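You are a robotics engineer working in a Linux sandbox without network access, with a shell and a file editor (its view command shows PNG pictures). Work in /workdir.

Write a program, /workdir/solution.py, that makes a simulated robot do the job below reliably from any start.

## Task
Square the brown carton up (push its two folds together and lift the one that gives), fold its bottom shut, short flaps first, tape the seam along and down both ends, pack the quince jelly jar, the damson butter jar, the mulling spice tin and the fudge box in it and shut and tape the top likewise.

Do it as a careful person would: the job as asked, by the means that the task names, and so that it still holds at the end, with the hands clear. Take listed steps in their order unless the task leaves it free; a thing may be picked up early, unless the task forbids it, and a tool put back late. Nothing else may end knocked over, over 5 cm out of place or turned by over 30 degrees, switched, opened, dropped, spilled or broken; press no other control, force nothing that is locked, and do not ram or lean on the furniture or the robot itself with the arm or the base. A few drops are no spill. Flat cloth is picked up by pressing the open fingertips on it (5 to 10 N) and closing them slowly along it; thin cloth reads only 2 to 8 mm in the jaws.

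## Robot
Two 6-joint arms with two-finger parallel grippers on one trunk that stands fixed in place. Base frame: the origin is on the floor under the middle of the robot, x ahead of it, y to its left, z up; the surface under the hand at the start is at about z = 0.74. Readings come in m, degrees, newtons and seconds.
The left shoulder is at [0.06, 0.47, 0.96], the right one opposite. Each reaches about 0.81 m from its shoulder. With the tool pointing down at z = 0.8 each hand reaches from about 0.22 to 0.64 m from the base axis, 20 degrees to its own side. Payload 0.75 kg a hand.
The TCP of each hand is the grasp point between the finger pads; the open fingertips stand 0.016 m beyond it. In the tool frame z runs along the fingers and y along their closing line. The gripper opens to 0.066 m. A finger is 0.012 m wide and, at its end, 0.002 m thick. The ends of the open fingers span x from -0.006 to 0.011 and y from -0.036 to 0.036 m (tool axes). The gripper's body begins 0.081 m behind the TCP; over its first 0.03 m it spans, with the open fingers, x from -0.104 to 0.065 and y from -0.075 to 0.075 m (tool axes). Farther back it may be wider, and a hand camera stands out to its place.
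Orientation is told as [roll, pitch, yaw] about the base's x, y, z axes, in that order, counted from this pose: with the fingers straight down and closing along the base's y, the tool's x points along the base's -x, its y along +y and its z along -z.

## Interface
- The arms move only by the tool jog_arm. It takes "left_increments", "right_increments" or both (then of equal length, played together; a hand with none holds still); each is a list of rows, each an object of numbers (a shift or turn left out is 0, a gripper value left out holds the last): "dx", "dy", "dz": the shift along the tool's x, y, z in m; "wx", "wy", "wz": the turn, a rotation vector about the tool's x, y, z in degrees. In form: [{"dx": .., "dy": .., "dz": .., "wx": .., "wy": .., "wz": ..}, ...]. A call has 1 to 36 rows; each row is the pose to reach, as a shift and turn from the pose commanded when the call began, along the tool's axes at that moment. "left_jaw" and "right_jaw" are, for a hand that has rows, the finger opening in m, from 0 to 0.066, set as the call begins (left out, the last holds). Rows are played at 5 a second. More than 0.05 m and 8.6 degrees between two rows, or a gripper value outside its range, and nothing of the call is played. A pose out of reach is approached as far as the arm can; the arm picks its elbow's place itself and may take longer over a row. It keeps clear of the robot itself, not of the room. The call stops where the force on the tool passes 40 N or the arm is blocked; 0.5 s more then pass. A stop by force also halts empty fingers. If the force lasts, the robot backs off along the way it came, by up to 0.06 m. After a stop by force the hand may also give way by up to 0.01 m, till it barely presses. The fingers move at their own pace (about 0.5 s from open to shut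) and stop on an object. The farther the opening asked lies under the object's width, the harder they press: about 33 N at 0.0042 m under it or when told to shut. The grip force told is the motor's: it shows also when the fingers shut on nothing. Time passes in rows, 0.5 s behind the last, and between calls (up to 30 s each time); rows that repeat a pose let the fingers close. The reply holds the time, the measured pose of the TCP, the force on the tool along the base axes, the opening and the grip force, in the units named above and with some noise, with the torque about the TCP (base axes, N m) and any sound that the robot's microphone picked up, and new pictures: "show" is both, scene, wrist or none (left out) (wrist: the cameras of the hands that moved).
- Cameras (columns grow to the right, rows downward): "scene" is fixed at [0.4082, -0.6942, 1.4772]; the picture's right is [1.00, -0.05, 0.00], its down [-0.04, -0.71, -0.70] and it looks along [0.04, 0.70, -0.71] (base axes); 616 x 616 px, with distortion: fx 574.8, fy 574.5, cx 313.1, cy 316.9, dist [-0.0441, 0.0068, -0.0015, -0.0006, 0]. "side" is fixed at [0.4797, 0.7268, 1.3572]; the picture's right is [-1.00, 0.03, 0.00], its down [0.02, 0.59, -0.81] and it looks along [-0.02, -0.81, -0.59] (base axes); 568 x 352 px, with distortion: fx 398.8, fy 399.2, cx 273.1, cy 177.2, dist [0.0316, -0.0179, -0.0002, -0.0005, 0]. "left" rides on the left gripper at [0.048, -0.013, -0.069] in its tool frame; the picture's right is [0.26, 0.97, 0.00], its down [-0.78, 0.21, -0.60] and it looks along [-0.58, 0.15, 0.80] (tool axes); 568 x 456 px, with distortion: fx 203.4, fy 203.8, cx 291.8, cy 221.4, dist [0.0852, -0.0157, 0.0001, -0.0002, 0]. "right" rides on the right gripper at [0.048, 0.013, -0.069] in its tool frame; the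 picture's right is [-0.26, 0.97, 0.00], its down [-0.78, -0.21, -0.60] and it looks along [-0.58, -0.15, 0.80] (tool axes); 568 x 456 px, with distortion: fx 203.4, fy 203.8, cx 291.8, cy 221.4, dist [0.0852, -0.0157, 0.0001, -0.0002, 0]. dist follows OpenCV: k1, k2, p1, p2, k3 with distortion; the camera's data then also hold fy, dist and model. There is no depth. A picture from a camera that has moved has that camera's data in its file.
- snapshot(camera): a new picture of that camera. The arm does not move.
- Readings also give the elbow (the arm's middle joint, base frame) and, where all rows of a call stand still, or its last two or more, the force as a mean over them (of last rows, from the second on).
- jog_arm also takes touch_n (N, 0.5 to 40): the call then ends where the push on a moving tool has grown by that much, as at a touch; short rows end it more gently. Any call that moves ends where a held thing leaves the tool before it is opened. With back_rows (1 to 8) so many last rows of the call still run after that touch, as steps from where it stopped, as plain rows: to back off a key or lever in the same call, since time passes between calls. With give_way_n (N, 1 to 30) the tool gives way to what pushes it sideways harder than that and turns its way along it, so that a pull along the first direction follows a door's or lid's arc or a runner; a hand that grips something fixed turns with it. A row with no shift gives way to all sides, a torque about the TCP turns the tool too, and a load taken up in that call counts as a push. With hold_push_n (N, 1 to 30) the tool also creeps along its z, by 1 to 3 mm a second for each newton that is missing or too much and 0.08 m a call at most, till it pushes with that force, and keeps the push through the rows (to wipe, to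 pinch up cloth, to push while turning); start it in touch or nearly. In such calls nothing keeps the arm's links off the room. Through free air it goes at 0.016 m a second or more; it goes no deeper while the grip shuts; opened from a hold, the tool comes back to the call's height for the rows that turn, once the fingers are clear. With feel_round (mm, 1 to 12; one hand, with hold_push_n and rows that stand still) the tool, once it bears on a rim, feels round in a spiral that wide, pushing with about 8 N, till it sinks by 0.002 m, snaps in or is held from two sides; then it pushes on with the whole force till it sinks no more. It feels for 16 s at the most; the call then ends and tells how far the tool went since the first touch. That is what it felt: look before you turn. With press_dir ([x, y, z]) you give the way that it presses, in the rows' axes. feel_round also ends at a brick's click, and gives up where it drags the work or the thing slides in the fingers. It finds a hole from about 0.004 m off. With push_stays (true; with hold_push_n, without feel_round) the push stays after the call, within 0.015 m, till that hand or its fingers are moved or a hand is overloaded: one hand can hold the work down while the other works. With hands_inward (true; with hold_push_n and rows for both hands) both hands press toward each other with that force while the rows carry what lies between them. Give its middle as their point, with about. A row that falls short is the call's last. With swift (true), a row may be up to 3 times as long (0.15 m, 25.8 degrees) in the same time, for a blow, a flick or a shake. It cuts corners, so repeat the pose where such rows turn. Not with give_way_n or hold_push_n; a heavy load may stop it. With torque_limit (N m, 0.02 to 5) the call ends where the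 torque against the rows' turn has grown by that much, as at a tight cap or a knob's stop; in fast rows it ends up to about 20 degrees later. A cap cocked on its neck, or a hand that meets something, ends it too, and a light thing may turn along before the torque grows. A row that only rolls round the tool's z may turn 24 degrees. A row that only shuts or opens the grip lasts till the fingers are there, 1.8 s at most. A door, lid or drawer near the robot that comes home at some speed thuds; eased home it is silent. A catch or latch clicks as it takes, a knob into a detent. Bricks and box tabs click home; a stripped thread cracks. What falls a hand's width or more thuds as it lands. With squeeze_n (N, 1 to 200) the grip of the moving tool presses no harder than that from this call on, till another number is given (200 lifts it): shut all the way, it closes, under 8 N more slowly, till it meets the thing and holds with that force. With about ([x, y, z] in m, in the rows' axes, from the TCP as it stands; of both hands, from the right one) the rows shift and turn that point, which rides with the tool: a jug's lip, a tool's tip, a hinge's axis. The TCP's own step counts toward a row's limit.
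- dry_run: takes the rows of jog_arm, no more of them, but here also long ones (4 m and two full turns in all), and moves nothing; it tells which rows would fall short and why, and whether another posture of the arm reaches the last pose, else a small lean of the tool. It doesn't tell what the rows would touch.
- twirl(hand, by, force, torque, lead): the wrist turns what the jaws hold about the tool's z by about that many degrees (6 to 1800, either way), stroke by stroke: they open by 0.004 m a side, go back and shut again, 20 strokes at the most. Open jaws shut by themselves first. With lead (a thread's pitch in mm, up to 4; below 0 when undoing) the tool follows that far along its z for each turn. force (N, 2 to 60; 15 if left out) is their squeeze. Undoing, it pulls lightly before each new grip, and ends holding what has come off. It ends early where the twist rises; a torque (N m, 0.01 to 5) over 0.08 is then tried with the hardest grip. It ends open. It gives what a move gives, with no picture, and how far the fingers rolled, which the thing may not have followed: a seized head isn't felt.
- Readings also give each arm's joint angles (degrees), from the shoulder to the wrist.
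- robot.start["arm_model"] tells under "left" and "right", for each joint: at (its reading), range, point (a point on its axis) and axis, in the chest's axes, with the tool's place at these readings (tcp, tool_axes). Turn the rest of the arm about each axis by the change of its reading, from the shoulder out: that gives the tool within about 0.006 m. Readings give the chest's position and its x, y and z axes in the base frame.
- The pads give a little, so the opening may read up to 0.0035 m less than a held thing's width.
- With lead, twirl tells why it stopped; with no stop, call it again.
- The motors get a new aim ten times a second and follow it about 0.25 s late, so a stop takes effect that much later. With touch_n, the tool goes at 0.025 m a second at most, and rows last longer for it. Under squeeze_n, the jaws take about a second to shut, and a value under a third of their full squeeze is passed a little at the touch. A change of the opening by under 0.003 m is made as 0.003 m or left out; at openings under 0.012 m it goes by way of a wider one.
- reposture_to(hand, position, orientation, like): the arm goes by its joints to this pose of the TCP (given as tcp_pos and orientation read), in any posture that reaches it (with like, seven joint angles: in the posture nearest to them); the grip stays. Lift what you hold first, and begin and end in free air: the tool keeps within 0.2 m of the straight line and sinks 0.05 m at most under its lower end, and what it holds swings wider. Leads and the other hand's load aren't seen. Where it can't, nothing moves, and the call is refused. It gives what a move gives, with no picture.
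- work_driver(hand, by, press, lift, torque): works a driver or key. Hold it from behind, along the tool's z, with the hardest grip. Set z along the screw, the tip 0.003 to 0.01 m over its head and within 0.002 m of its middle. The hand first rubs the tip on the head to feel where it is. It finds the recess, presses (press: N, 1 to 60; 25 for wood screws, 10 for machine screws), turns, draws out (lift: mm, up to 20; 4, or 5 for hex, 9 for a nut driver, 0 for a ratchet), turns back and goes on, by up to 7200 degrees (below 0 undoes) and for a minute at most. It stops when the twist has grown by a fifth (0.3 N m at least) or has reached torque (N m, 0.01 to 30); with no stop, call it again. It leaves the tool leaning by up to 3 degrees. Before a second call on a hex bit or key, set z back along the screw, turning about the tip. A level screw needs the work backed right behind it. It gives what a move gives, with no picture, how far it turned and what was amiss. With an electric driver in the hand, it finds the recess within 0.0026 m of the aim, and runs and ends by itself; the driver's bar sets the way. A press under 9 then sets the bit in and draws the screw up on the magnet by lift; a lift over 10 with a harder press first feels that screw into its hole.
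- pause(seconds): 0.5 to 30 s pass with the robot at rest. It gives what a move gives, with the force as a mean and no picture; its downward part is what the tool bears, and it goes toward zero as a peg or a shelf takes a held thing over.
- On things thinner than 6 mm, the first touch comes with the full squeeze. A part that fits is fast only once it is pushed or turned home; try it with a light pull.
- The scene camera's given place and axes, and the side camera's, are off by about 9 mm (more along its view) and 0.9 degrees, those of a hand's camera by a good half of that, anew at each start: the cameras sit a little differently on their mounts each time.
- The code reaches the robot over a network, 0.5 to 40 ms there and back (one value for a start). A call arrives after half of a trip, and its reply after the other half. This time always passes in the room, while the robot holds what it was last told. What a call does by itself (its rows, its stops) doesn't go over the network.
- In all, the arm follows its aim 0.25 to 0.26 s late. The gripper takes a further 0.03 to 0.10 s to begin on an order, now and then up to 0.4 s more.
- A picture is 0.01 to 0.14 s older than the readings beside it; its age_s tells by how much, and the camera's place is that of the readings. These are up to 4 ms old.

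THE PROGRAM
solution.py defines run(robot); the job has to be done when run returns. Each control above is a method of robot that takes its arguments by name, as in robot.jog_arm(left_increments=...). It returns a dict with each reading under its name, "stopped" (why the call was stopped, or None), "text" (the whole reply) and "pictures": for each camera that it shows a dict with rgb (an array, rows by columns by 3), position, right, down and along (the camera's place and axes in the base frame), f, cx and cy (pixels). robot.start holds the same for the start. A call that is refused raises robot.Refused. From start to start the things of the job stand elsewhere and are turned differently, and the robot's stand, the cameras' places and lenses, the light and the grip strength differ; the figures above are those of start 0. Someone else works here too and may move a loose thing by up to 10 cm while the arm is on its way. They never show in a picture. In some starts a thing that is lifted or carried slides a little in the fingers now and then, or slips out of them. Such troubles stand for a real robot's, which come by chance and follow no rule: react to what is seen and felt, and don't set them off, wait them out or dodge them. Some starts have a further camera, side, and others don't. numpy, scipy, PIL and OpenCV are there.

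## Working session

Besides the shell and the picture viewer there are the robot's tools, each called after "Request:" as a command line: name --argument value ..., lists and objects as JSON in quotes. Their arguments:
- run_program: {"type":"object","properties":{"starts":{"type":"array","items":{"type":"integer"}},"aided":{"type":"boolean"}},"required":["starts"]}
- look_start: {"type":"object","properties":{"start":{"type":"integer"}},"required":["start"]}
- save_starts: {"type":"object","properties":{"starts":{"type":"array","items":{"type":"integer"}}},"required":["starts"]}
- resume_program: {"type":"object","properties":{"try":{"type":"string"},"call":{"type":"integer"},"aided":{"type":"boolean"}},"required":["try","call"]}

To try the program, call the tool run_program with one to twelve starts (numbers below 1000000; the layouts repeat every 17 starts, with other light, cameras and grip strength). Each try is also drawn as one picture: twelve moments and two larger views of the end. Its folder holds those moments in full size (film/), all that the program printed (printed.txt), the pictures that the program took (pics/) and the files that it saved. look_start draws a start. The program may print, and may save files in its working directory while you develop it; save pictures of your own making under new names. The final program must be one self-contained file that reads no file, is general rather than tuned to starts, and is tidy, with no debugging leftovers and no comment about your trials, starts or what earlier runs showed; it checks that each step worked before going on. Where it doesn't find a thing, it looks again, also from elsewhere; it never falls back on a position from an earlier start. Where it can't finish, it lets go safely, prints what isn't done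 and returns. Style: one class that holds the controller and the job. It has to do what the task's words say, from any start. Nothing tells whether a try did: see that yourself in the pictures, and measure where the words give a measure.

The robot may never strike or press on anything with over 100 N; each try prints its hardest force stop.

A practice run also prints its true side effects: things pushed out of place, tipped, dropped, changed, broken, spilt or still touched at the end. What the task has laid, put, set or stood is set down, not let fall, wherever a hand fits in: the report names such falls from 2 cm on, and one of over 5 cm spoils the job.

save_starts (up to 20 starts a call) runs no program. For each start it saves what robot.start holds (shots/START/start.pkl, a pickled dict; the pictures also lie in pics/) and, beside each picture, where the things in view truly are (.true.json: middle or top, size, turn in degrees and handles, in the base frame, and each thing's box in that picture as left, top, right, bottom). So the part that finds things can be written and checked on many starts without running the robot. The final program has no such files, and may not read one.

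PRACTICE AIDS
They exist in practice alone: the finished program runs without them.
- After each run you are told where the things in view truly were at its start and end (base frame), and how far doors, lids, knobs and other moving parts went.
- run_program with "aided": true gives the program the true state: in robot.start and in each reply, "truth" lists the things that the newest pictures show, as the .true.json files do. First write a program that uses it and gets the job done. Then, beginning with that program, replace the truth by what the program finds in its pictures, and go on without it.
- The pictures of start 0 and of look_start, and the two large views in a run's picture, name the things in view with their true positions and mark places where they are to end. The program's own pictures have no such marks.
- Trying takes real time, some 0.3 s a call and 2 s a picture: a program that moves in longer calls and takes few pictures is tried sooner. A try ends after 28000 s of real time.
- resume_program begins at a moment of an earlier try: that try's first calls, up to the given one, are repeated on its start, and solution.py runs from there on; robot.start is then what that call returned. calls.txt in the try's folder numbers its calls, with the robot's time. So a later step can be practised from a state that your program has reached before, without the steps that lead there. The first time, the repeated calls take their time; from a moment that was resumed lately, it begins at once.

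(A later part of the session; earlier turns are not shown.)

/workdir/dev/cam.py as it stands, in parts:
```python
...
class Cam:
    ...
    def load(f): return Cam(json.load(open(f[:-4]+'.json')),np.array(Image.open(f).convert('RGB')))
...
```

```bash
cd /workdir/src; cat w_dev.py; cat build.sh; cat x_pop.py; cat fake2.py
```

```text
# ======================================================================== development wrapper
import glob, os, pickle, time, traceback


def rpy_of(axes):
    return Rotation.from_matrix(axes @ TOOL_DOWN).as_euler('xyz', degrees=True)


def true_standing(T):
    c = T['brown carton']; A = (c['yaw'] + 90) % 180 - 90; P = {'front': np.array(c['centre'][:2])}
    for k in ('left', 'right', 'back'):
        for n, f in ((k + ' wall', 'centre'), (k + ' bottom flap', 'pivot'), (k + ' top flap', 'pivot')):
            if n in T: P[k] = np.array(T[n][f][:2]); break
    if 'back' in P: m = (P['front'] + P['back']) / 2
    elif 'left' in P and 'right' in P: m = (P['left'] + P['right']) / 2
    else: m = np.array(T['inside']['top'][:2])
    d = rot_z(-A)[:2, :2] @ (P['front'] - m); skew = np.degrees(np.arctan(d[0] / d[1]))
    flaps = {}
    for n, t in T.items():
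        if 'flap' in n and t['pivot'][2] > c['centre'][2]:
            d = rot_z(-A)[:2, :2] @ (np.array(t['pivot'][:2]) - m)
            flaps[(FAR if d[0] > 0 else NEAR) if n.split()[0] in ('left', 'right') else (LEFT if d[1] > 0 else RIGHT)] = t['now']
    return m, A, skew, flaps


def true_opening(T):
    return T['left wall']['now'] if 'left wall' in T else T['right wall']['now'] if 'right wall' in T else 180 - T['back wall']['now'] if 'back wall' in T else np.nan


def true_roller(T, centre, turn, rim):
    t = T.get('red tape gun')
    if not t or 'handles' not in t: return None
    M = rot_z(turn); d = M.T @ (vec(*t['handles'][0]) - vec(*t['centre'])); c = M.T @ (vec(*t['centre']) - vec(*centre, rim))
    lam = np.degrees(np.arctan2(-d[0], d[2]) - np.arctan2(.0165, .093)); side = t['tilt'] - 90
    z = -.1415 * cos(lam) - .05 * sin(lam)
    return c + vec(.1415 * sin(lam) - .05 * cos(lam), -z * sin(side), z * cos(side)), lam, side


TRUE_NAME = {'fudge box': 'fudge box', 'spice tin': 'mulling spice tin', 'quince jar': 'quince jelly jar', 'damson jar': 'damson butter jar'}


class Logged(CartonPacker):
    KEEP = ('robot', 'out', 'log', 'reading', 'began', 'looks', 'T')

    def __init__(self, robot):
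        self.n = 0; self.out = open('out.txt', 'w'); self.log = []; self.looks = []; self.began = time.time(); self.T = {}; self.first = 0
        self.note_truth(robot.start)
        super().__init__(robot)
        if robot.start['time'] > 0:
            key = self.key(robot.start)
            for f in sorted(glob.glob('/workdir/runs/*/states.pkl'))[::-1]:
                S = pickle.load(open(f, 'rb'))
                near = [k for k in S if k[0] == key[0] and np.abs(np.subtract(k, key)).max() < 0.0006]
                if near:
                    self.__dict__.update(S[near[0]]); self.say('resumed', f, self.first); break
            else:
                raise SystemExit('no state for ' + str(key))

    @staticmethod
    def key(r): return (round(r['time'], 1), *r['left_tcp_pos'], *r['right_tcp_pos'])

    def say(self, *a): print(*a, file=self.out, flush=True)

    def note_truth(self, reply):
        if 'truth' in reply: self.T = {t['name'].replace('brown carton ', ''): t for t in reply['truth']}

    def truth_text(self):
        T, o = self.T, ''
        if 'brown carton' in T:
            c = T['brown carton']
            if 60 < c['tilt'] < 120:
                try:
                    m, A, sk, fl = true_standing(T)
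                    o += f"S({m[0]*1000:.0f},{m[1]*1000:.0f},{c['centre'][2]*1000:.0f}) A{A:.0f} t{c['tilt']} sk{sk:.0f} " + ' '.join('FLNR'[k] + f'{v:.0f}' for k, v in sorted(fl.items()))
                except Exception: o += 'S?'
            else: o += f"C({c['centre'][0]*1000:.0f},{c['centre'][1]*1000:.0f},{c['centre'][2]*1000:.0f}) y{c['yaw']:.0f} t{c['tilt']} th{true_opening(T):.0f}"
        return o

    def call(self, control, **arguments):
        reply = super().call(control, **arguments); self.n += 1; self.note_truth(reply)
        self.log.append(dict(n=self.n, control=control, L={k: v for k, v in reply.items() if k != 'pictures'}))
        if control == 'jog_arm': self.pending = [h for h in HANDS if h + '_increments' in arguments]
        return reply

    def move(self, *a, **k):
        import sys
        f = sys._getframe(1)
        while f.f_code.co_name in ('move', 'grip', 'feel'): f = f.f_back
        n = len(self.sounds)
        try: super().move(*a, **k)
        finally:
            L = self.reading; s = f"[{self.n}] {f.f_code.co_name}:{f.f_lineno} t={L['time']} {self.truth_text()}"
            for h in HANDS:
                if k.get(h) is not None: s += f" |{h[0]} e={np.round(self.lag(h)*1000).astype(int)} F={np.round(L[h+'_wrist_force']).astype(int)} w={L[h+'_grip_width']*1000:.0f}"
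            if self.sounds[n:]: s += ' HEARD ' + ','.join(self.sounds[n:])
            if L.get('stopped'): s += ' STOP ' + L['stopped'][:90]
            self.say(s + self.extra())
            self.log[-1]['goal'] = dict(self.goal); self.log[-1]['at'] = (f.f_code.co_name, f.f_lineno)

    def extra(self):
        s = ''
        if getattr(self, 'gun_error', None) is not None and self.T.get('red tape gun', {}).get('tilt', 0) > 65:
            r = true_roller(self.T, self.centre, self.turn, self.rim)
            if r: s += f" roller{np.round(r[0]*1000).astype(int)} l{r[1]:.0f} s{r[2]}"
        elif self.T.get('red tape gun', {}).get('tilt', 0) > 1: t = self.T['red tape gun']; s += f" G{t['centre']} y{t['yaw']} t{t['tilt']}"
        for k, n in TRUE_NAME.items():
            t = self.T.get(n)
            if t and (t['foot_top_z'][0] > .7495 or t['tilt'] > 1): s += f" {k[:3]}{np.round(np.array(t['centre'])*1000).astype(int)}t{t['tilt']}"
        return s

    def work(self):
        S = {}; steps = self.steps()
        try:
            for i in range(self.first, min(len(steps), LAST + 1)):
                self.first = i
                if self.n:
                    S[self.key(self.reading)] = pickle.loads(pickle.dumps({k: v for k, v in self.__dict__.items() if k not in self.KEEP}))
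                    pickle.dump(S, open('states.pkl', 'wb'))
                self.say(f'=== {i} {steps[i][0]} call={self.n} t={self.reading["time"]} W={time.time()-self.began:.0f}')
                steps[i][1]()
            self.say('=== END', self.reading['time'])
        except Exception:
            self.say('=== FAILED', traceback.format_exc()[-900:])
            if 'Fake' in str(self.robot): raise
            for c in self.robot.start['pictures']: self.call('snapshot', camera=c)
        finally:
            pickle.dump(self.log, open('log.pkl', 'wb')); pickle.dump(self.looks, open('looks.pkl', 'wb'))


class Aided(Logged):
    """Perception by the true state; takes the pictures for later work on the eyes."""

    def shoot(self, tag, *cams):
        import sys
        f = sys._getframe(2); T = {}; pics = {}
        for c in cams:
            if c == 'side' and not self.has_side: continue
            r = self.call('snapshot', camera=c); T.update(self.T)
            p = r['pictures'][c]; pics[c] = {k: v for k, v in p.items() if k != 'rgb'}
            if 'rgb' in p: pics[c]['sum'] = int(p['rgb'].sum())
        self.T = T
        self.looks.append(dict(tag=tag, at=(f.f_code.co_name, f.f_lineno), step=self.first, n=self.n, T=T, pics=pics, L={k: v for k, v in self.reading.items() if k not in ('pictures', 'truth')},
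                               goal=dict(self.goal), sense=dict(self.sense), belief={k: pickle.loads(pickle.dumps(getattr(self, k, None))) for k in ('centre', 'turn', 'rim', 'opening', 'flaps', 'skew', 'goods', 'gun')}))
        return T

    def init_sight(self):
        super().init_sight(); self.has_side = 'side' in self.robot.start['pictures']; self.packed = set()

    def find_flat_carton(self): self.see_lying_carton()

    def see_lying_carton(self, close=False):
        T = self.shoot('lying', 'left', 'right', 'side', 'scene'); c = T['brown carton']
        self.centre, self.turn, self.opening = np.array(c['centre'][:2]), c['yaw'] + 90, true_opening(T)

    def see_standing_carton(self, close=False):
        T = self.shoot('standing', 'left', 'right', 'side', 'scene')
        self.centre, self.turn, self.skew, flaps = true_standing(T)
        for k, v in flaps.items(): self.flaps[k] = v
        self.say('   see', self.truth_text(), self.inside_text())

    def inside_text(self):
        s = ''
        for k, n in TRUE_NAME.items():
            t = self.T.get(n)
            if t:
                d = rot_z(-self.turn) @ (vec(*t['centre']) - vec(*self.centre, FLOOR))
                if abs(d[0]) < .12 and abs(d[1]) < .08: s += f" {k[:3]}{np.round(d*1000).astype(int)}t{t['tilt']}"
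        return s

    def find_goods(self):
        T = self.shoot('goods', 'left', 'scene')
        for k, n in TRUE_NAME.items():
            if n in T and (k in self.goods or self.first == 0): self.goods[k] = (np.array(T[n]['centre'][:2]), T[n]['yaw'])

    def find_gun(self):
        T = self.shoot('gun', 'right', 'scene')
        if 'red tape gun' in T: t = T['red tape gun']; self.gun = (np.array(t['centre']), t['yaw']); self.say('   gun', t['centre'], t['yaw'], t['tilt'])

    def see_roller(self, a, h, pressed=False):
        T = self.shoot('roller', 'left', 'right', 'side', 'scene'); r = true_roller(T, self.centre, self.turn, self.rim)
        if r is None or 'Fake' in str(self.robot): return
        off, dl, ds = self.gun_error
        if pressed: self.gun_error = off + vec(0, r[0][1], 0), dl, ds + r[2]
        else: self.gun_error = off + r[0] - vec(a, 0, h), dl + r[1], ds + r[2]
        self.say('   gun_error', np.round(self.gun_error[0] * 1000), np.round(self.gun_error[1:]))

    def see_tape(self): self.shoot('tape', 'left', 'right', 'side', 'scene')


LAST = 99


def run(robot):
    Aided(robot).work()
#!/bin/bash
cd /workdir/src; cat a_math.py b_motion.py c_sight.py d_job.py ${W:-w_dev.py} > /workdir/solution.py
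[ -n "$LAST" ] && sed -i "s/^LAST = .*/LAST = $LAST/" /workdir/solution.py
python3 -m py_compile /workdir/solution.py


class Pop(Aided):
    def quick(self):
        self.call('snapshot', camera='right'); c = self.T['brown carton']
        self.centre, self.turn, self.opening = np.array(c['centre'][:2]), c['yaw'] + 90, true_opening(self.T)

    def trial(self, lt, lj, ldz, press):
        self.quick(); turn = self.turn; along, inward, up = rot_z(turn).T
        lf, rf = self.flat(-0.025, 0.113, TABLE), self.flat(-0.025, -0.263, TABLE)
        la, ra = aim(turn - 80, lt, 90), aim(turn + 90, 20)
        lf = lf + la[:, 1] * np.sign(la[2, 1]) * lj / 2
        self.move(left=(lf + 0.016 * inward + 0.08 * up, la), right=(rf - 0.018 * inward + 0.08 * up, ra), left_jaw=lj, right_jaw=0.02, swing=True)
        self.move(left=raised(self.goal['left'], -0.064), right=raised(self.goal['right'], -0.062))
        self.feel({h: -0.004 * up for h in HANDS}, 12)
        zl, zr = self.pose('left')[0][2], self.pose('right')[0][2]
        self.move(left=(self.pose('left')[0] - 0.018 * inward + ldz * up / 1000, la), right=(self.pose('right')[0] + 0.012 * inward + 0.001 * up, ra), step=0.01)
        self.move(left=(self.goal['left'][0] + 0.002 * inward, la))
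        for _ in range(12):
            self.move(right=(self.goal['right'][0] + 0.005 * inward, ra))
            if self.lag('right') @ inward < -press: break
        dl, dr = self.pose('left')[0][2] - zl, self.pose('right')[0][2] - zr
        p = self.goal['right'][0]; res = []
        for k in (0.015, 0.03):
            self.move(right=(p + k * up + k * 0.1 * inward, ra), step=0.008)
            res.append((true_opening(self.T), self.T['brown carton']['tilt'], round(1000 * self.lag('right') @ inward)))
        self.say('RES', f'L t{lt} j{lj} dz{ldz} ({dl*1000:.1f}) R ({dr*1000:.1f}) z={zl:.4f},{zr:.4f} FL={np.linalg.norm(self.reading["left_wrist_force"]):.0f}', res)
        self.move(right=[(p, ra), (p - 0.025 * inward, ra), (p - 0.025 * inward + 0.06 * up, ra)], step=0.012)
        self.move(left=(self.goal['left'][0] + 0.015 * inward + 0.05 * up, la))

    def square_up(self):
        for a in ((41, 0.0, 0, .010), (41, 0.0, 2, .010), (35, 0.066, 1.5, .010), (41, 0.0, 0, .02)): self.trial(*a)


def run(robot):
    Pop(robot).work()
"offline reach and clearance check of solution.py with an ideal robot"
import sys,os,json,pickle,importlib.util,numpy as np
sys.path.insert(0,'/workdir/dev'); import geo
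from scipy.spatial import cKDTree
sp=importlib.util.spec_from_file_location('sol','/workdir/solution.py'); S=importlib.util.module_from_spec(sp); sp.loader.exec_module(S)
from scipy.spatial.transform import Rotation as Rot
np.set_printoptions(precision=3,suppress=True,linewidth=200)
GUN={0:(.543,-.572,-13),1:(.472,-.578,21),4:(.427,-.459,17)}
try: GUN.update({int(k):v for k,v in json.load(open('/workdir/src/guns.json')).items()})
except FileNotFoundError: pass
class Fake:
    def __init__(s,k):
        s.start=pickle.load(open(f'/workdir/shots/{k}/start.pkl','rb'))
    def snapshot(s,camera): return {'pictures':{camera:{}}}
class Job(S.Aided):
    def setup(s,k):
        s.k=k; s.warn={}; T={}
        for c in ('scene','side','left','right'):
            try:
                for t in json.load(open(f'/workdir/shots/{k}/pics/000_{c}.true.json'))['things']: T[t['name']]=t
            except FileNotFoundError: pass
        s.T0=T; s.w={h:.066 for h in S.HANDS}; s.t=0; s.cx=T['brown carton']['centre'][0]; s.opened=False
    def flag(s,what,v):
        f=sys._getframe(1)
        while f.f_code.co_name in ('move','grip','feel','commands','flag','plan','<dictcomp>'): f=f.f_back
        key=(s.first,f.f_code.co_name,f.f_lineno,what); s.warn[key]=min(s.warn.get(key,1e9),round(v))
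    def pose(s,h): return s.goal[h] if hasattr(s,'goal') else s.read_pose(h)
    def lag(s,h): return np.zeros(3)
    def width(s,h): return {2:.003,4:.022,13:.022}.get(s.first,.052)
    def feel(s,steps,tries):
        n=1
        s.move(**{h:(s.goal[h][0]+(2 if s.first==1 else 4)*d,s.goal[h][1]) for h,d in steps.items()}); s.t+=2.5; return True
    def squeeze(s,lag): s.t+=3; return -.01
    def call(s,control,**a):
        s.n+=1; s.log.append({})
        if control=='jog_arm':
            for h in S.HANDS:
                if h+'_jaw' in a: s.w[h]=a[h+'_jaw']
                if h+'_increments' in a:
                    r=np.array([[0]*6]+[list(x.values()) for x in a[h+'_increments']]); n=len(r)-1
                    assert np.linalg.norm(np.diff(r[:,:3],axis=0),axis=1).max()<.05,'row too long '+str(np.linalg.norm(np.diff(r[:,:3],axis=0),axis=1))+str(s.joints[h])
                    R=Rot.from_rotvec(r[:,3:],degrees=True); assert np.degrees((R[:-1].inv()*R[1:]).magnitude()).max()<8.6,'row turns too far'
            s.t+=n*.2+.55
        if control=='reposture_to': s.t+=2.5
        s.reading['time']=round(s.t,1); return {}
    def reach(s,h,pose,near):
        q=S.inverse(h,pose,near)
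        if q is None:
            import lib0
            raise RuntimeError(f'{h} {pose[0]} z{pose[1][:,2]} q={lib0.ik(h,pose[0]-.016*pose[1][:,2],pose[1],near)}')
        return q
    def commands(s,h,path):
        r=super().commands(h,path); Q=np.array([s.joints[h]]+[c[1] for c in r]); s.cur=getattr(s,'cur',{}); s.cur[h]=path
        if s.first:
            m=np.abs(np.diff(Q,axis=0)).max()
            if m>15: s.flag(h+' fast joint',-m)
        m=np.minimum(Q-S.JOINT_RANGE[:,0],S.JOINT_RANGE[:,1]-Q)
        if m.min()<6: s.flag(h+f' limit q{m.min(0).argmin()+1}',m.min())
        if Q[:,2].min()<24: s.flag(h+' stretched',Q[:,2].min())
        if np.abs(Q[:,4]).min()<12: s.flag(h+' wrist straight',np.abs(Q[:,4]).min())
        G=geo.hand(s.w[h])-[0,0,.016]; body=G[G[:,2]<-.05]
        for p,R in path:
            P=p+body@R.T
            d=P[:,2].min()-.74
            if d<.015: s.flag(h+' table',d*1000)
            d=np.hypot(np.maximum(P[:,0]-.18,0),np.maximum(P[:,2]-.833,0)).min()
            if d<.02: s.flag(h+' platform',d*1000)
            m=(np.abs(P[:,1]-s.T0['brown carton']['centre'][1]-.05)<.28)&(P[:,2]<1.05)
            d=((s.cx+.17-P[m,0])*.906+(P[m,2]-.74)*.42).min() if m.any() else 1
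            if d<.02: s.flag(h+' leaflet',d*1000)
            P=p+G@R.T
            for n,(c,y) in s.goods.items():
                if s.first>=7 and n==list(S.GOODS)[s.first-7 if s.first<11 else 0]: continue
                d=np.hypot(np.maximum(np.linalg.norm(P[:,:2]-c,axis=1)-(.036 if n[0]=='f' else .027),0),np.maximum(P[:,2]-.748-S.GOODS[n][1],0)).min()
                if d<.012: s.flag(h+' '+n,d*1000)
        return r
    def move(s,*a,**k):
        s.cur={}; old=dict(s.goal); S.CartonPacker.move(s,*a,**k)
        n=max(len(v) for v in s.cur.values()); P={h:s.cur.get(h,[old[h]]*n) for h in S.HANDS}
        for i in range(n):
            C=[P[h][i][0]+(geo.hand(s.w[h])-[0,0,.016])@P[h][i][1].T for h in S.HANDS]
            d=cKDTree(C[0]).query(C[1])[0].min()
            if d<.03: s.flag('hands',d*1000)
    def see_lying_carton(s,close=False):
        s.centre,s.turn=np.array(s.T0['brown carton']['centre'][:2]),0
        if s.first==1 and not close: s.opened=True
        s.opening=48 if s.opened else 2
    def see_standing_carton(s,close=False):
        if s.first==6: s.flaps=np.array([0,-60,0,-60.])
        if s.first==3 and sys._getframe(1).f_code.co_name=='fold_long_flaps': s.flaps[1]=39
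    def find_goods(s):
        if s.first==0: s.goods={k:(np.array(s.T0[n]['centre'][:2]),s.T0[n]['yaw']) for k,n in S.TRUE_NAME.items()}
    def find_gun(s):
        c=s.T0['brown carton']['centre']; g=GUN.get(s.k,(c[0]+.06,max(c[1]-.43,-.62),5)); s.gun=(np.array([g[0],g[1],.769]),g[2])
    def see_roller(s,*a,**k): pass
    def see_tape(s): pass
os.makedirs('/tmp/fk',exist_ok=True); os.chdir('/tmp/fk'); W={}
for k in map(int,sys.argv[1:] or range(17)):
    j=Job(Fake(k)); j.setup(k)
    try: j.work(); print(k,'ok',round(j.t),end='; ')
    except Exception as e:
        import traceback; tb=[f for f in traceback.extract_tb(e.__traceback__) if f.name not in ('move','commands','reach','work','swinging_path','<module>','call')]
        print(k,'FAIL step',j.first,e,[(f.name,f.lineno) for f in tb])
    for key,v in j.warn.items(): W.setdefault(key,[]).append((k,v))
print()
for key in sorted(W):
    v=W[key]; print(*key,':',' '.join(f'{a}:{b}' for a,b in v) if len(v)<6 else f'{len(v)} layouts, worst {min(v,key=lambda x:x[1])}')
```

View /workdir/start0/pics/000_scene.png

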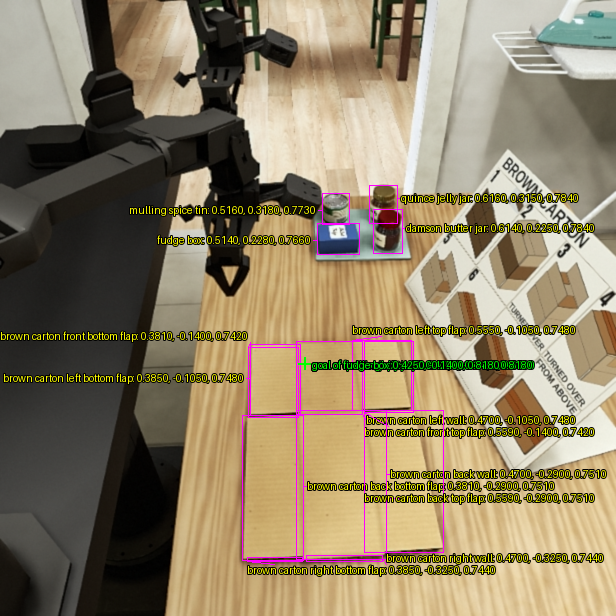

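```bash
cd /workdir; cat dev/sq.py; ls runs | tail -20; grep RES runs/03[5-7]*/out.txt; cat dev/geo.py
```

```text
def square(b,top=130,dwell=2):
    fake='Fake' in str(b.r)
    cx,cy=cxy(b); yl=cy+.113; yr=cy-.263
    RL,RR=aim(-90,22),aim(90,22)
    b.post('left',*tip((cx,yl+.03,.79),RL)); b.post('right',*tip((cx,yr-.03,.79),RR))
    z=b.feel(left=tip((cx,yl+.025,.76),RL),right=tip((cx,yr-.025,.76),RR),left_jaw=.04,right_jaw=.04) if not fake else dict(left=.745,right=.745)
    L=lambda dy,dz,R=RL: tip((cx,yl+dy,z['left']+dz),R)
    Rr=lambda a,c,s=0: tip((cx,cy-.11+s-(.153-c)*cs(a),z['right']+.002+(.153-c)*sn(a)),RR)
    b.go(left=[L(.02,0),L(-.003,-.001)],right=[Rr(0,-.02),Rr(0,.0)],step=.01)
    c=0
    for i in range(8):
        c+=.006; b.go(right=Rr(0,c),tag=f'c={c:.3f}')
        if b.err('right')[1]<-.010: break
    for a in (9,14,18,22,25):
        b.go(right=Rr(a,c),step=.008,tag=f'a={a}')
        if wang(b)>5: break
        c+=.003
    b.go(right=[Rr(a,.008) for a in range(a+5,46,5)],step=.012,tag='45')
    def Rw(a):
        if a>90: return Rr(a,.027)
        p,R=Rr(a,.008); return (p-V(0,0,np.interp(a,(45,90),(0,.019))),R)
    b.go(right=[Rw(a) for a in range(50,91,4)],left=L(-.002,.002,aim(-90,55)),step=.012,tag='90')
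    for t in range(100,top+1,10): b.go(right=[Rw(a) for a in (t-5,t)],step=.012,tag=f'{t}')
    b.pause(dwell)
    b.go(right=[Rw(a) for a in range(top-10,49,-10)]+[(Rw(50)[0]+V(0,-.05,.04),RR)],tag='release')
    b.go(left=[tip((cx,cy+.16,.87),aim(-90,50)),tip((cx-.07,cy+.3,.98),aim(-70,30))],step=.04,tag='left away')
035_start0
035_start10
035_start11
035_start14
035_start3
035_start4
036_start0
036_start11
036_start3
036_start7
037_start12
037_start13
037_start15
037_start16
037_start2
037_start5
037_start6
037_start7
037_start8
037_start9
runs/037_start13/out.txt:RES L t41 j0.0 dz0 (-0.4) R (0.5) z=0.7374,0.7417 FL=9 [(2.0, 3, -13), (2.0, 5, -13)]
runs/037_start13/out.txt:RES L t41 j0.0 dz2 (1.4) R (0.4) z=0.7376,0.7417 FL=6 [(2.0, 2, -13), (2.0, 5, -13)]
runs/037_start13/out.txt:RES L t35 j0.066 dz1.5 (-0.7) R (1.2) z=0.7573,0.7417 FL=9 [(2.0, 3, -13), (2.0, 5, -13)]
runs/037_start13/out.txt:RES L t41 j0.0 dz0 (-0.3) R (1.8) z=0.7376,0.7418 FL=12 [(2.0, 3, -21), (2.0, 5, -21)]
runs/037_start15/out.txt:RES L t41 j0.0 dz0 (0.2) R (1.6) z=0.7462,0.7420 FL=7 [(2.0, 2, -12), (2.0, 4, -11)]
runs/037_start15/out.txt:RES L t41 j0.0 dz2 (2.2) R (1.7) z=0.7459,0.7419 FL=8 [(4.9, 0, -14), (10.7, 0, -13)]
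runs/037_start16/out.txt:RES L t41 j0.0 dz0 (-3.1) R (0.8) z=0.7562,0.7426 FL=6 [(2.0, 0, -2), (2.0, 0, -1)]
runs/037_start2/out.txt:RES L t41 j0.0 dz0 (0.4) R (0.5) z=0.7413,0.7424 FL=12 [(2.0, 2, -12), (2.0, 4, -13)]
runs/037_start2/out.txt:RES L t41 j0.0 dz2 (2.6) R (0.5) z=0.7412,0.7424 FL=4 [(2.0, 2, -12), (2.0, 4, -12)]
runs/037_start2/out.txt:RES L t35 j0.066 dz1.5 (0.3) R (0.3) z=0.7612,0.7425 FL=17 [(2.0, 2, -11), (2.0, 4, -11)]
runs/037_start2/out.txt:RES L t41 j0.0 dz0 (0.6) R (0.8) z=0.7410,0.7427 FL=9 [(2.0, 2, -21), (2.0, 4, -21)]
from lib0 import *
def boxpts(x,y,d,n=(4,5,3)):
    P=np.array(np.meshgrid(np.linspace(*x,n[0]),np.linspace(*y,n[1]),np.linspace(*d,n[2]))).reshape(3,-1).T
    return np.c_[P[:,:2],.016-P[:,2]]
def hand(w):
    P=[]
    for d in np.linspace(0,.092,16):
        for x in (max(-.03,-.006-d*.3),min(.04,.008+d*.38)):
            for y in (w/2,min(w/2+.003+d*.466,w/2+.042)): P+=[(x,y,.016-d),(x,-y,.016-d)]
    return np.r_[P,boxpts((-.03,.04),(-.075,.075),(.094,.12),(6,9,3)),boxpts((.04,.065),(-.025,.025),(.095,.115),(3,3,2)),boxpts((-.115,-.07),(-.03,.03),(.112,.155),(4,4,4)),boxpts((-.07,.035),(-.03,.03),(.13,.2),(5,3,4))]
def clear(P,long=(0,0),short=(0,0)):
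    "P in carton frame (a,b,height over inside floor): signed distance to the solid round the funnel"
    out=np.full(P.shape[:-1],1.)
    for k,half,top,angs in ((0,.1045,.093,short),(1,.070,.097,long)):
        for s,ang in zip((1,-1),angs):
            u=s*P[...,k]-half; h=P[...,2]-top; o=np.abs(P[...,1-k])-(.072,.107)[k]
            t=np.array([sn(ang),cs(ang)]); e=.075*t
            dw=np.hypot(u,np.maximum(h,0)); c=np.clip(u*t[0]+h*t[1],0,.075); df=np.hypot(u-c*t[0],h-c*t[1])
            under=(u>0)&(u*t[1]-h*t[0]>0)&(h<e[1])
            d=np.minimum(dw,df); d=np.where(o>0,np.hypot(d,o),np.where(under,-np.minimum(d,e[1]-h),d))
            out=np.minimum(out,d)
    return out.min(-1)
def best(c,A,a,b,zt,long,short,azs=range(0,360,15),off=(0,),w=.06,hnd='left'):
    G=hand(w); res=[]
    for az in azs:
        for t in range(0,55,5):
            for sp in (0,180):
                for o in off:
                    R=aim(az,t,sp); p=V(a-o*cs(az),b-o*sn(az),zt)-.016*R[:,2]
                    pw=V(*c,.748)+Rz(A)@p; Rw=Rz(A)@R
                    q=max((ik(hnd,pw,Rw,flip=f) for f in (0,1)),key=margin)
                    if margin(q)<5 or q[2]<24: continue
                    res.append((round(1000*clear(p+G@R.T,long,short)),az,t,sp,o))
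    return max(res) if res else None
if __name__=='__main__':
  for c in ((.33,-.02),(.33,-.06),(.35,-.10),(.35,-.14)):
    for A in (0,-30,-60):
      for long,short in (((55,55),(0,0)),((55,55),(55,55))):
        print(c,f'd={np.hypot(c[0]-.06,c[1]-.47):.2f}',A,short[0],end=' ')
        for n,a,b,zt in (('jarR',0,-.04,.06),('jarL',0,.04,.06),('tinN',-.075,0,.04),('tinF',.075,0,.04)): print(n,best(c,A,a,b,zt,long,short),end=' ')
        for n,a in (('fN',-.062),('fF',.062)): print(n,best(c,A,a,0,.026,long,short,(0,180),(-.02,0,.02)),end=' ')
        print()
```

```bash
cd /workdir; cat > /tmp/a.py <<'E'
import json,numpy as np
G=json.load(open('src/guns.json'))
for k in range(17):
    T={}
    for c in ('scene','side','left','right'):
        try:
            for t in json.load(open(f'shots/{k}/pics/000_{c}.true.json'))['things']: T[t['name']]=t
        except FileNotFoundError: pass
    c=np.array(T['brown carton']['centre'][:2]); lf=c+[0,.113]
    g=G[str(k)]
    print(k,c,'gun dx %.3f gap %.3f yaw %d'%(g[0]-c[0],c[1]-.263-g[1],g[2]),' '.join(f"{n[:3]}({(T[n]['centre'][0]-c[0])*1000:.0f},{(T[n]['centre'][1]-lf[1])*1000:.0f})" for n in ('fudge box','mulling spice tin','quince jelly jar','damson butter jar')),'dL %.2f'%np.hypot(lf[0]-.085,lf[1]-.47), [n for n in T if 'carton' not in n and n not in ('fudge box','mulling spice tin','quince jelly jar','damson butter jar')])
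E
python3 /tmp/a.py; cat shots/0/pics/000_scene.true.json | python3 -c "
import json,sys
d=json.load(sys.stdin)
for t in d['things']: print(t)
"
```

```text
0 [ 0.47 -0.14] gun dx 0.073 gap 0.169 yaw -13 fud(44,255) mul(46,345) qui(146,342) dam(144,252) dL 0.63 []
1 [ 0.42 -0.14] gun dx 0.052 gap 0.175 yaw 21 fud(-61,247) mul(-62,337) qui(38,338) dam(39,248) dL 0.60 ['preserves board']
2 [ 0.47 -0.19] gun dx 0.060 gap 0.167 yaw -20 fud(-7,361) mul(70,314) qui(17,229) dam(-60,276) dL 0.67 ['preserves board']
3 [ 0.37 -0.19] gun dx 0.054 gap 0.178 yaw -7 fud(122,325) mul(100,238) qui(3,262) dam(25,349) dL 0.62 ['preserves board']
4 [ 0.37 -0.04] gun dx 0.057 gap 0.156 yaw 17 fud(-16,187) mul(-23,277) qui(76,285) dam(83,195) dL 0.49 ['preserves board']
5 [ 0.42 -0.14] gun dx 0.022 gap 0.106 yaw 3 fud(1,247) mul(20,335) qui(118,314) dam(99,226) dL 0.60 ['preserves board']
6 [ 0.37 -0.14] gun dx 0.088 gap 0.148 yaw -23 fud(-108,312) mul(-18,314) qui(-16,214) dam(-106,212) dL 0.57 []
7 [ 0.47 -0.09] gun dx 0.027 gap 0.083 yaw -11 fud(-18,267) mul(7,353) qui(103,325) dam(77,239) dL 0.59 ['preserves board']
8 [ 0.42 -0.14] gun dx 0.074 gap 0.174 yaw -7 fud(-8,183) mul(-6,273) qui(94,271) dam(92,181) dL 0.60 []
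9 [ 0.37 -0.19] gun dx 0.042 gap 0.175 yaw 17 fud(52,319) mul(57,229) qui(-43,223) dam(-48,313) dL 0.62 ['preserves board']
10 [ 0.37 -0.24] gun dx 0.052 gap 0.157 yaw -16 fud(-81,284) mul(-35,361) qui(51,310) dam(5,233) dL 0.66 ['preserves board']
11 [ 0.42 -0.04] gun dx 0.025 gap 0.079 yaw -7 fud(-69,345) mul(19,329) qui(1,231) dam(-87,247) dL 0.52 ['preserves board']
12 [ 0.37 -0.19] gun dx 0.025 gap 0.149 yaw -9 fud(64,327) mul(82,238) qui(-16,219) dam(-34,307) dL 0.62 ['preserves board']
13 [ 0.37 -0.24] gun dx 0.060 gap 0.162 yaw -11 fud(31,233) mul(39,323) qui(138,314) dam(130,224) dL 0.66 ['preserves board']
14 [ 0.47 -0.14] gun dx 0.055 gap 0.166 yaw 8 fud(32,320) mul(29,230) qui(-71,232) dam(-68,322) dL 0.63 ['preserves board']
15 [ 0.37 -0.09] gun dx 0.079 gap 0.142 yaw -13 fud(180,328) mul(172,239) qui(72,248) dam(80,337) dL 0.53 ['preserves board']
16 [ 0.37 -0.19] gun dx 0.079 gap 0.149 yaw -9 fud(-20,162) mul(-20,252) qui(80,252) dam(80,162) dL 0.62 ['preserves board']
{'name': 'brown carton', 'centre': [0.47, -0.14, 0.742], 'size': [0.22, 0.101, 0.004], 'yaw': -90.0, 'tilt': 0, 'foot_top_z': [0.74, 0.743]}
{'name': 'quince jelly jar', 'centre': [0.616, 0.315, 0.784], 'size': [0.054, 0.054, 0.072], 'yaw': -86.0, 'tilt': 0, 'foot_top_z': [0.748, 0.82], 'box': [369, 185, 397, 223]}
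{'name': 'brown carton inside', 'top': [0.425, -0.14, 0.818], 'size': [0.208, 0.138], 'yaw': -90.0}
{'name': 'damson butter jar', 'centre': [0.614, 0.225, 0.784], 'size': [0.054, 0.054, 0.072], 'yaw': -86.0, 'tilt': 0, 'foot_top_z': [0.748, 0.82], 'box': [373, 209, 402, 253]}
{'name': 'mulling spice tin', 'centre': [0.516, 0.318, 0.773], 'size': [0.052, 0.052, 0.05], 'yaw': -100.0, 'tilt': 0, 'foot_top_z': [0.748, 0.798], 'box': [322, 193, 349, 224]}
{'name': 'fudge box', 'centre': [0.514, 0.228, 0.766], 'size': [0.052, 0.078, 0.036], 'yaw': -89.0, 'tilt': 0, 'foot_top_z': [0.748, 0.784], 'box': [317, 223, 359, 254]}
{'name': 'brown carton left bottom flap', 'centre': [0.385, -0.105, 0.748], 'handles': [[0.355, -0.129, 0.749]], 'moves': 'turns', 'axis': [0.0, -1.0, 0.03], 'pivot': [0.423, -0.105, 0.748], 'now': 0.0, 'shut_open': [90.0, 0.0], 'box': [250, 344, 300, 415]}
{'name': 'brown carton front bottom flap', 'centre': [0.381, -0.14, 0.742], 'handles': [[0.351, -0.104, 0.742]], 'moves': 'turns', 'axis': [0.0, 1.0, 0.0], 'pivot': [0.419, -0.14, 0.742], 'now': 0.0, 'shut_open': [90.0, 0.0], 'box': [248, 347, 298, 417]}
{'name': 'brown carton left wall', 'centre': [0.47, -0.105, 0.748], 'moves': 'turns', 'axis': [-1.0, 0.0, 0.0], 'pivot': [0.47, -0.18, 0.749], 'now': 2.0, 'shut_open': [90.0, 0.0], 'box': [296, 341, 362, 414]}
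{'name': 'brown carton back bottom flap', 'centre': [0.381, -0.29, 0.751], 'handles': [[0.351, -0.326, 0.751]], 'moves': 'turns', 'axis': [0.0, -1.0, 0.0], 'pivot': [0.419, -0.29, 0.751], 'now': 0.0, 'shut_open': [90.0, 0.0], 'box': [242, 415, 303, 560]}
{'name': 'brown carton left top flap', 'centre': [0.555, -0.105, 0.748], 'handles': [[0.585, -0.105, 0.748]], 'moves': 'turns', 'axis': [0.0, 1.0, -0.03], 'pivot': [0.517, -0.105, 0.748], 'now': 0.0, 'shut_open': [90.0, 0.0], 'box': [352, 340, 411, 410]}
{'name': 'brown carton front top flap', 'centre': [0.559, -0.14, 0.742], 'handles': [[0.589, -0.14, 0.742]], 'moves': 'turns', 'axis': [0.0, -1.0, 0.0], 'pivot': [0.521, -0.14, 0.742], 'now': 0.0, 'shut_open': [90.0, 0.0], 'box': [364, 341, 413, 412]}
{'name': 'brown carton back wall', 'centre': [0.47, -0.29, 0.751], 'moves': 'turns', 'axis': [-1.0, 0.0, 0.0], 'pivot': [0.47, -0.4, 0.749], 'now': 178.0, 'shut_open': [90.0, 0.0], 'box': [296, 410, 386, 559]}
{'name': 'brown carton right bottom flap', 'centre': [0.385, -0.325, 0.744], 'handles': [[0.355, -0.301, 0.744]], 'moves': 'turns', 'axis': [0.0, 1.0, -0.03], 'pivot': [0.423, -0.325, 0.744], 'now': -0.0, 'shut_open': [90.0, 0.0], 'box': [247, 557, 302, 561]}
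{'name': 'brown carton right wall', 'centre': [0.47, -0.325, 0.744], 'moves': 'turns', 'axis': [-1.0, 0.0, 0.0], 'pivot': [0.47, -0.25, 0.743], 'now': 2.0, 'shut_open': [90.0, 0.0], 'box': [306, 555, 382, 561]}
{'name': 'brown carton back top flap', 'centre': [0.559, -0.29, 0.751], 'handles': [[0.589, -0.29, 0.751]], 'moves': 'turns', 'axis': [0.0, 1.0, 0.0], 'pivot': [0.521, -0.29, 0.751], 'now': 0.0, 'shut_open': [90.0, 0.0], 'box': [364, 410, 443, 552]}
```

```bash
cd /workdir; ls runs/037_start2 runs/037_start2/pics | head -40; head -8 runs/037_start2/out.txt | cut -c1-200; cat dev/mont.py
```

```text
runs/037_start2:
calls.txt
film
film.png
log.pkl
looks.pkl
out.txt
pics
printed.txt
solution.py
states.pkl

runs/037_start2/pics:
000_left.json
000_left.png
000_right.json
000_right.png
000_scene.json
000_scene.png
000_side.json
000_side.png
004_left.json
004_left.png
005_right.json
005_right.png
006_side.json
006_side.png
007_scene.json
007_scene.png
008_left.json
008_left.png
009_scene.json
009_scene.png
010_right.json
010_right.png
011_scene.json
011_scene.png
012_right.json
012_right.png
034_right.json
=== 0 find the things call=0 t=0.0 W=0
[1] survey:304 t=2.4 C(470,-190,742) y-90 t0 th2 |l e=[-1  0  6] F=[ 2  0 -8] w=66 |r e=[1 0 4] F=[10  4  5] w=66
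=== 1 square the carton up call=11 t=3.9 W=28
[13] trial:943 t=10.3 C(470,-190,742) y-90 t0 th2 |l e=[-2  2  2] F=[-12  12   5] w=0 |r e=[1 0 0] F=[-10   2   3] w=20
[14] trial:944 t=11.5 C(470,-190,742) y-90 t0 th2 |l e=[-3  0  1] F=[-13  12   6] w=0 |r e=[ 0 -1  1] F=[ 3 -1  5] w=20
[15] trial:945 t=12.2 C(470,-190,742) y-90 t0 th2 |l e=[-2 -1  2] F=[-11  12   6] w=0 |r e=[-2  0 -1] F=[-3  1  5] w=20
[16] trial:945 t=12.9 C(470,-190,742) y-90 t0 th2 |l e=[-2 -1  2] F=[-12  12   7] w=0 |r e=[-1 -1  1] F=[-2  0  5] w=20
[17] trial:945 t=13.7 C(470,-190,742) y-90 t0 th2 |l e=[-2 -1  2] F=[-11  12   8] w=0 |r e=[-2  0  0] F=[-7  1  5] w=20
import sys,glob,os
from PIL import Image, ImageDraw
def mont(fs,out='/tmp/m.png',n=None,w=None):
    n=n or (1 if len(fs)==1 else 2 if len(fs)<=4 else 3 if len(fs)<=9 else 4)
    w=w or min(1500//n,900)
    ims=[Image.open(f).convert('RGB') for f in fs]
    ims=[im.resize((w,int(im.height*w/im.width)),Image.LANCZOS) for im in ims]
    rows=[ims[i:i+n] for i in range(0,len(ims),n)]
    M=Image.new('RGB',(w*n,sum(max(i.height for i in r) for r in rows))); y=0;k=0
    for r in rows:
        for j,im in enumerate(r):
            d=ImageDraw.Draw(im); d.rectangle((0,0,150,12),fill=0); d.text((2,0),os.path.basename(fs[k]),fill=(255,255,0)); k+=1
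            M.paste(im,(j*w,y))
        y+=max(i.height for i in r)
    M.save(out)
if __name__=='__main__':
    a=sys.argv[1:]; n=w=None
    if a and a[0].startswith('n='): n=int(a.pop(0)[2:])
    if a and a[0].startswith('w='): w=int(a.pop(0)[2:])
    if not a or not a[0].endswith('.png'):
        d=sorted(glob.glob('/workdir/runs/*'),key=os.path.getmtime)[-1]
        fs=[f for f in sorted(glob.glob(d+'/pics/*.png')) if not os.path.basename(f).startswith('000')]
        if a: fs=[f for f in fs if any(x in os.path.basename(f) for x in a)]
    else: fs=a
    print(len(fs)); fs and mont(fs,n=n,w=w)
```

```bash
cd /workdir/runs/037_start2/pics; python3 /workdir/dev/mont.py 000_right.png 005_right.png 007_scene.png 004_left.png
```

```text
4
```

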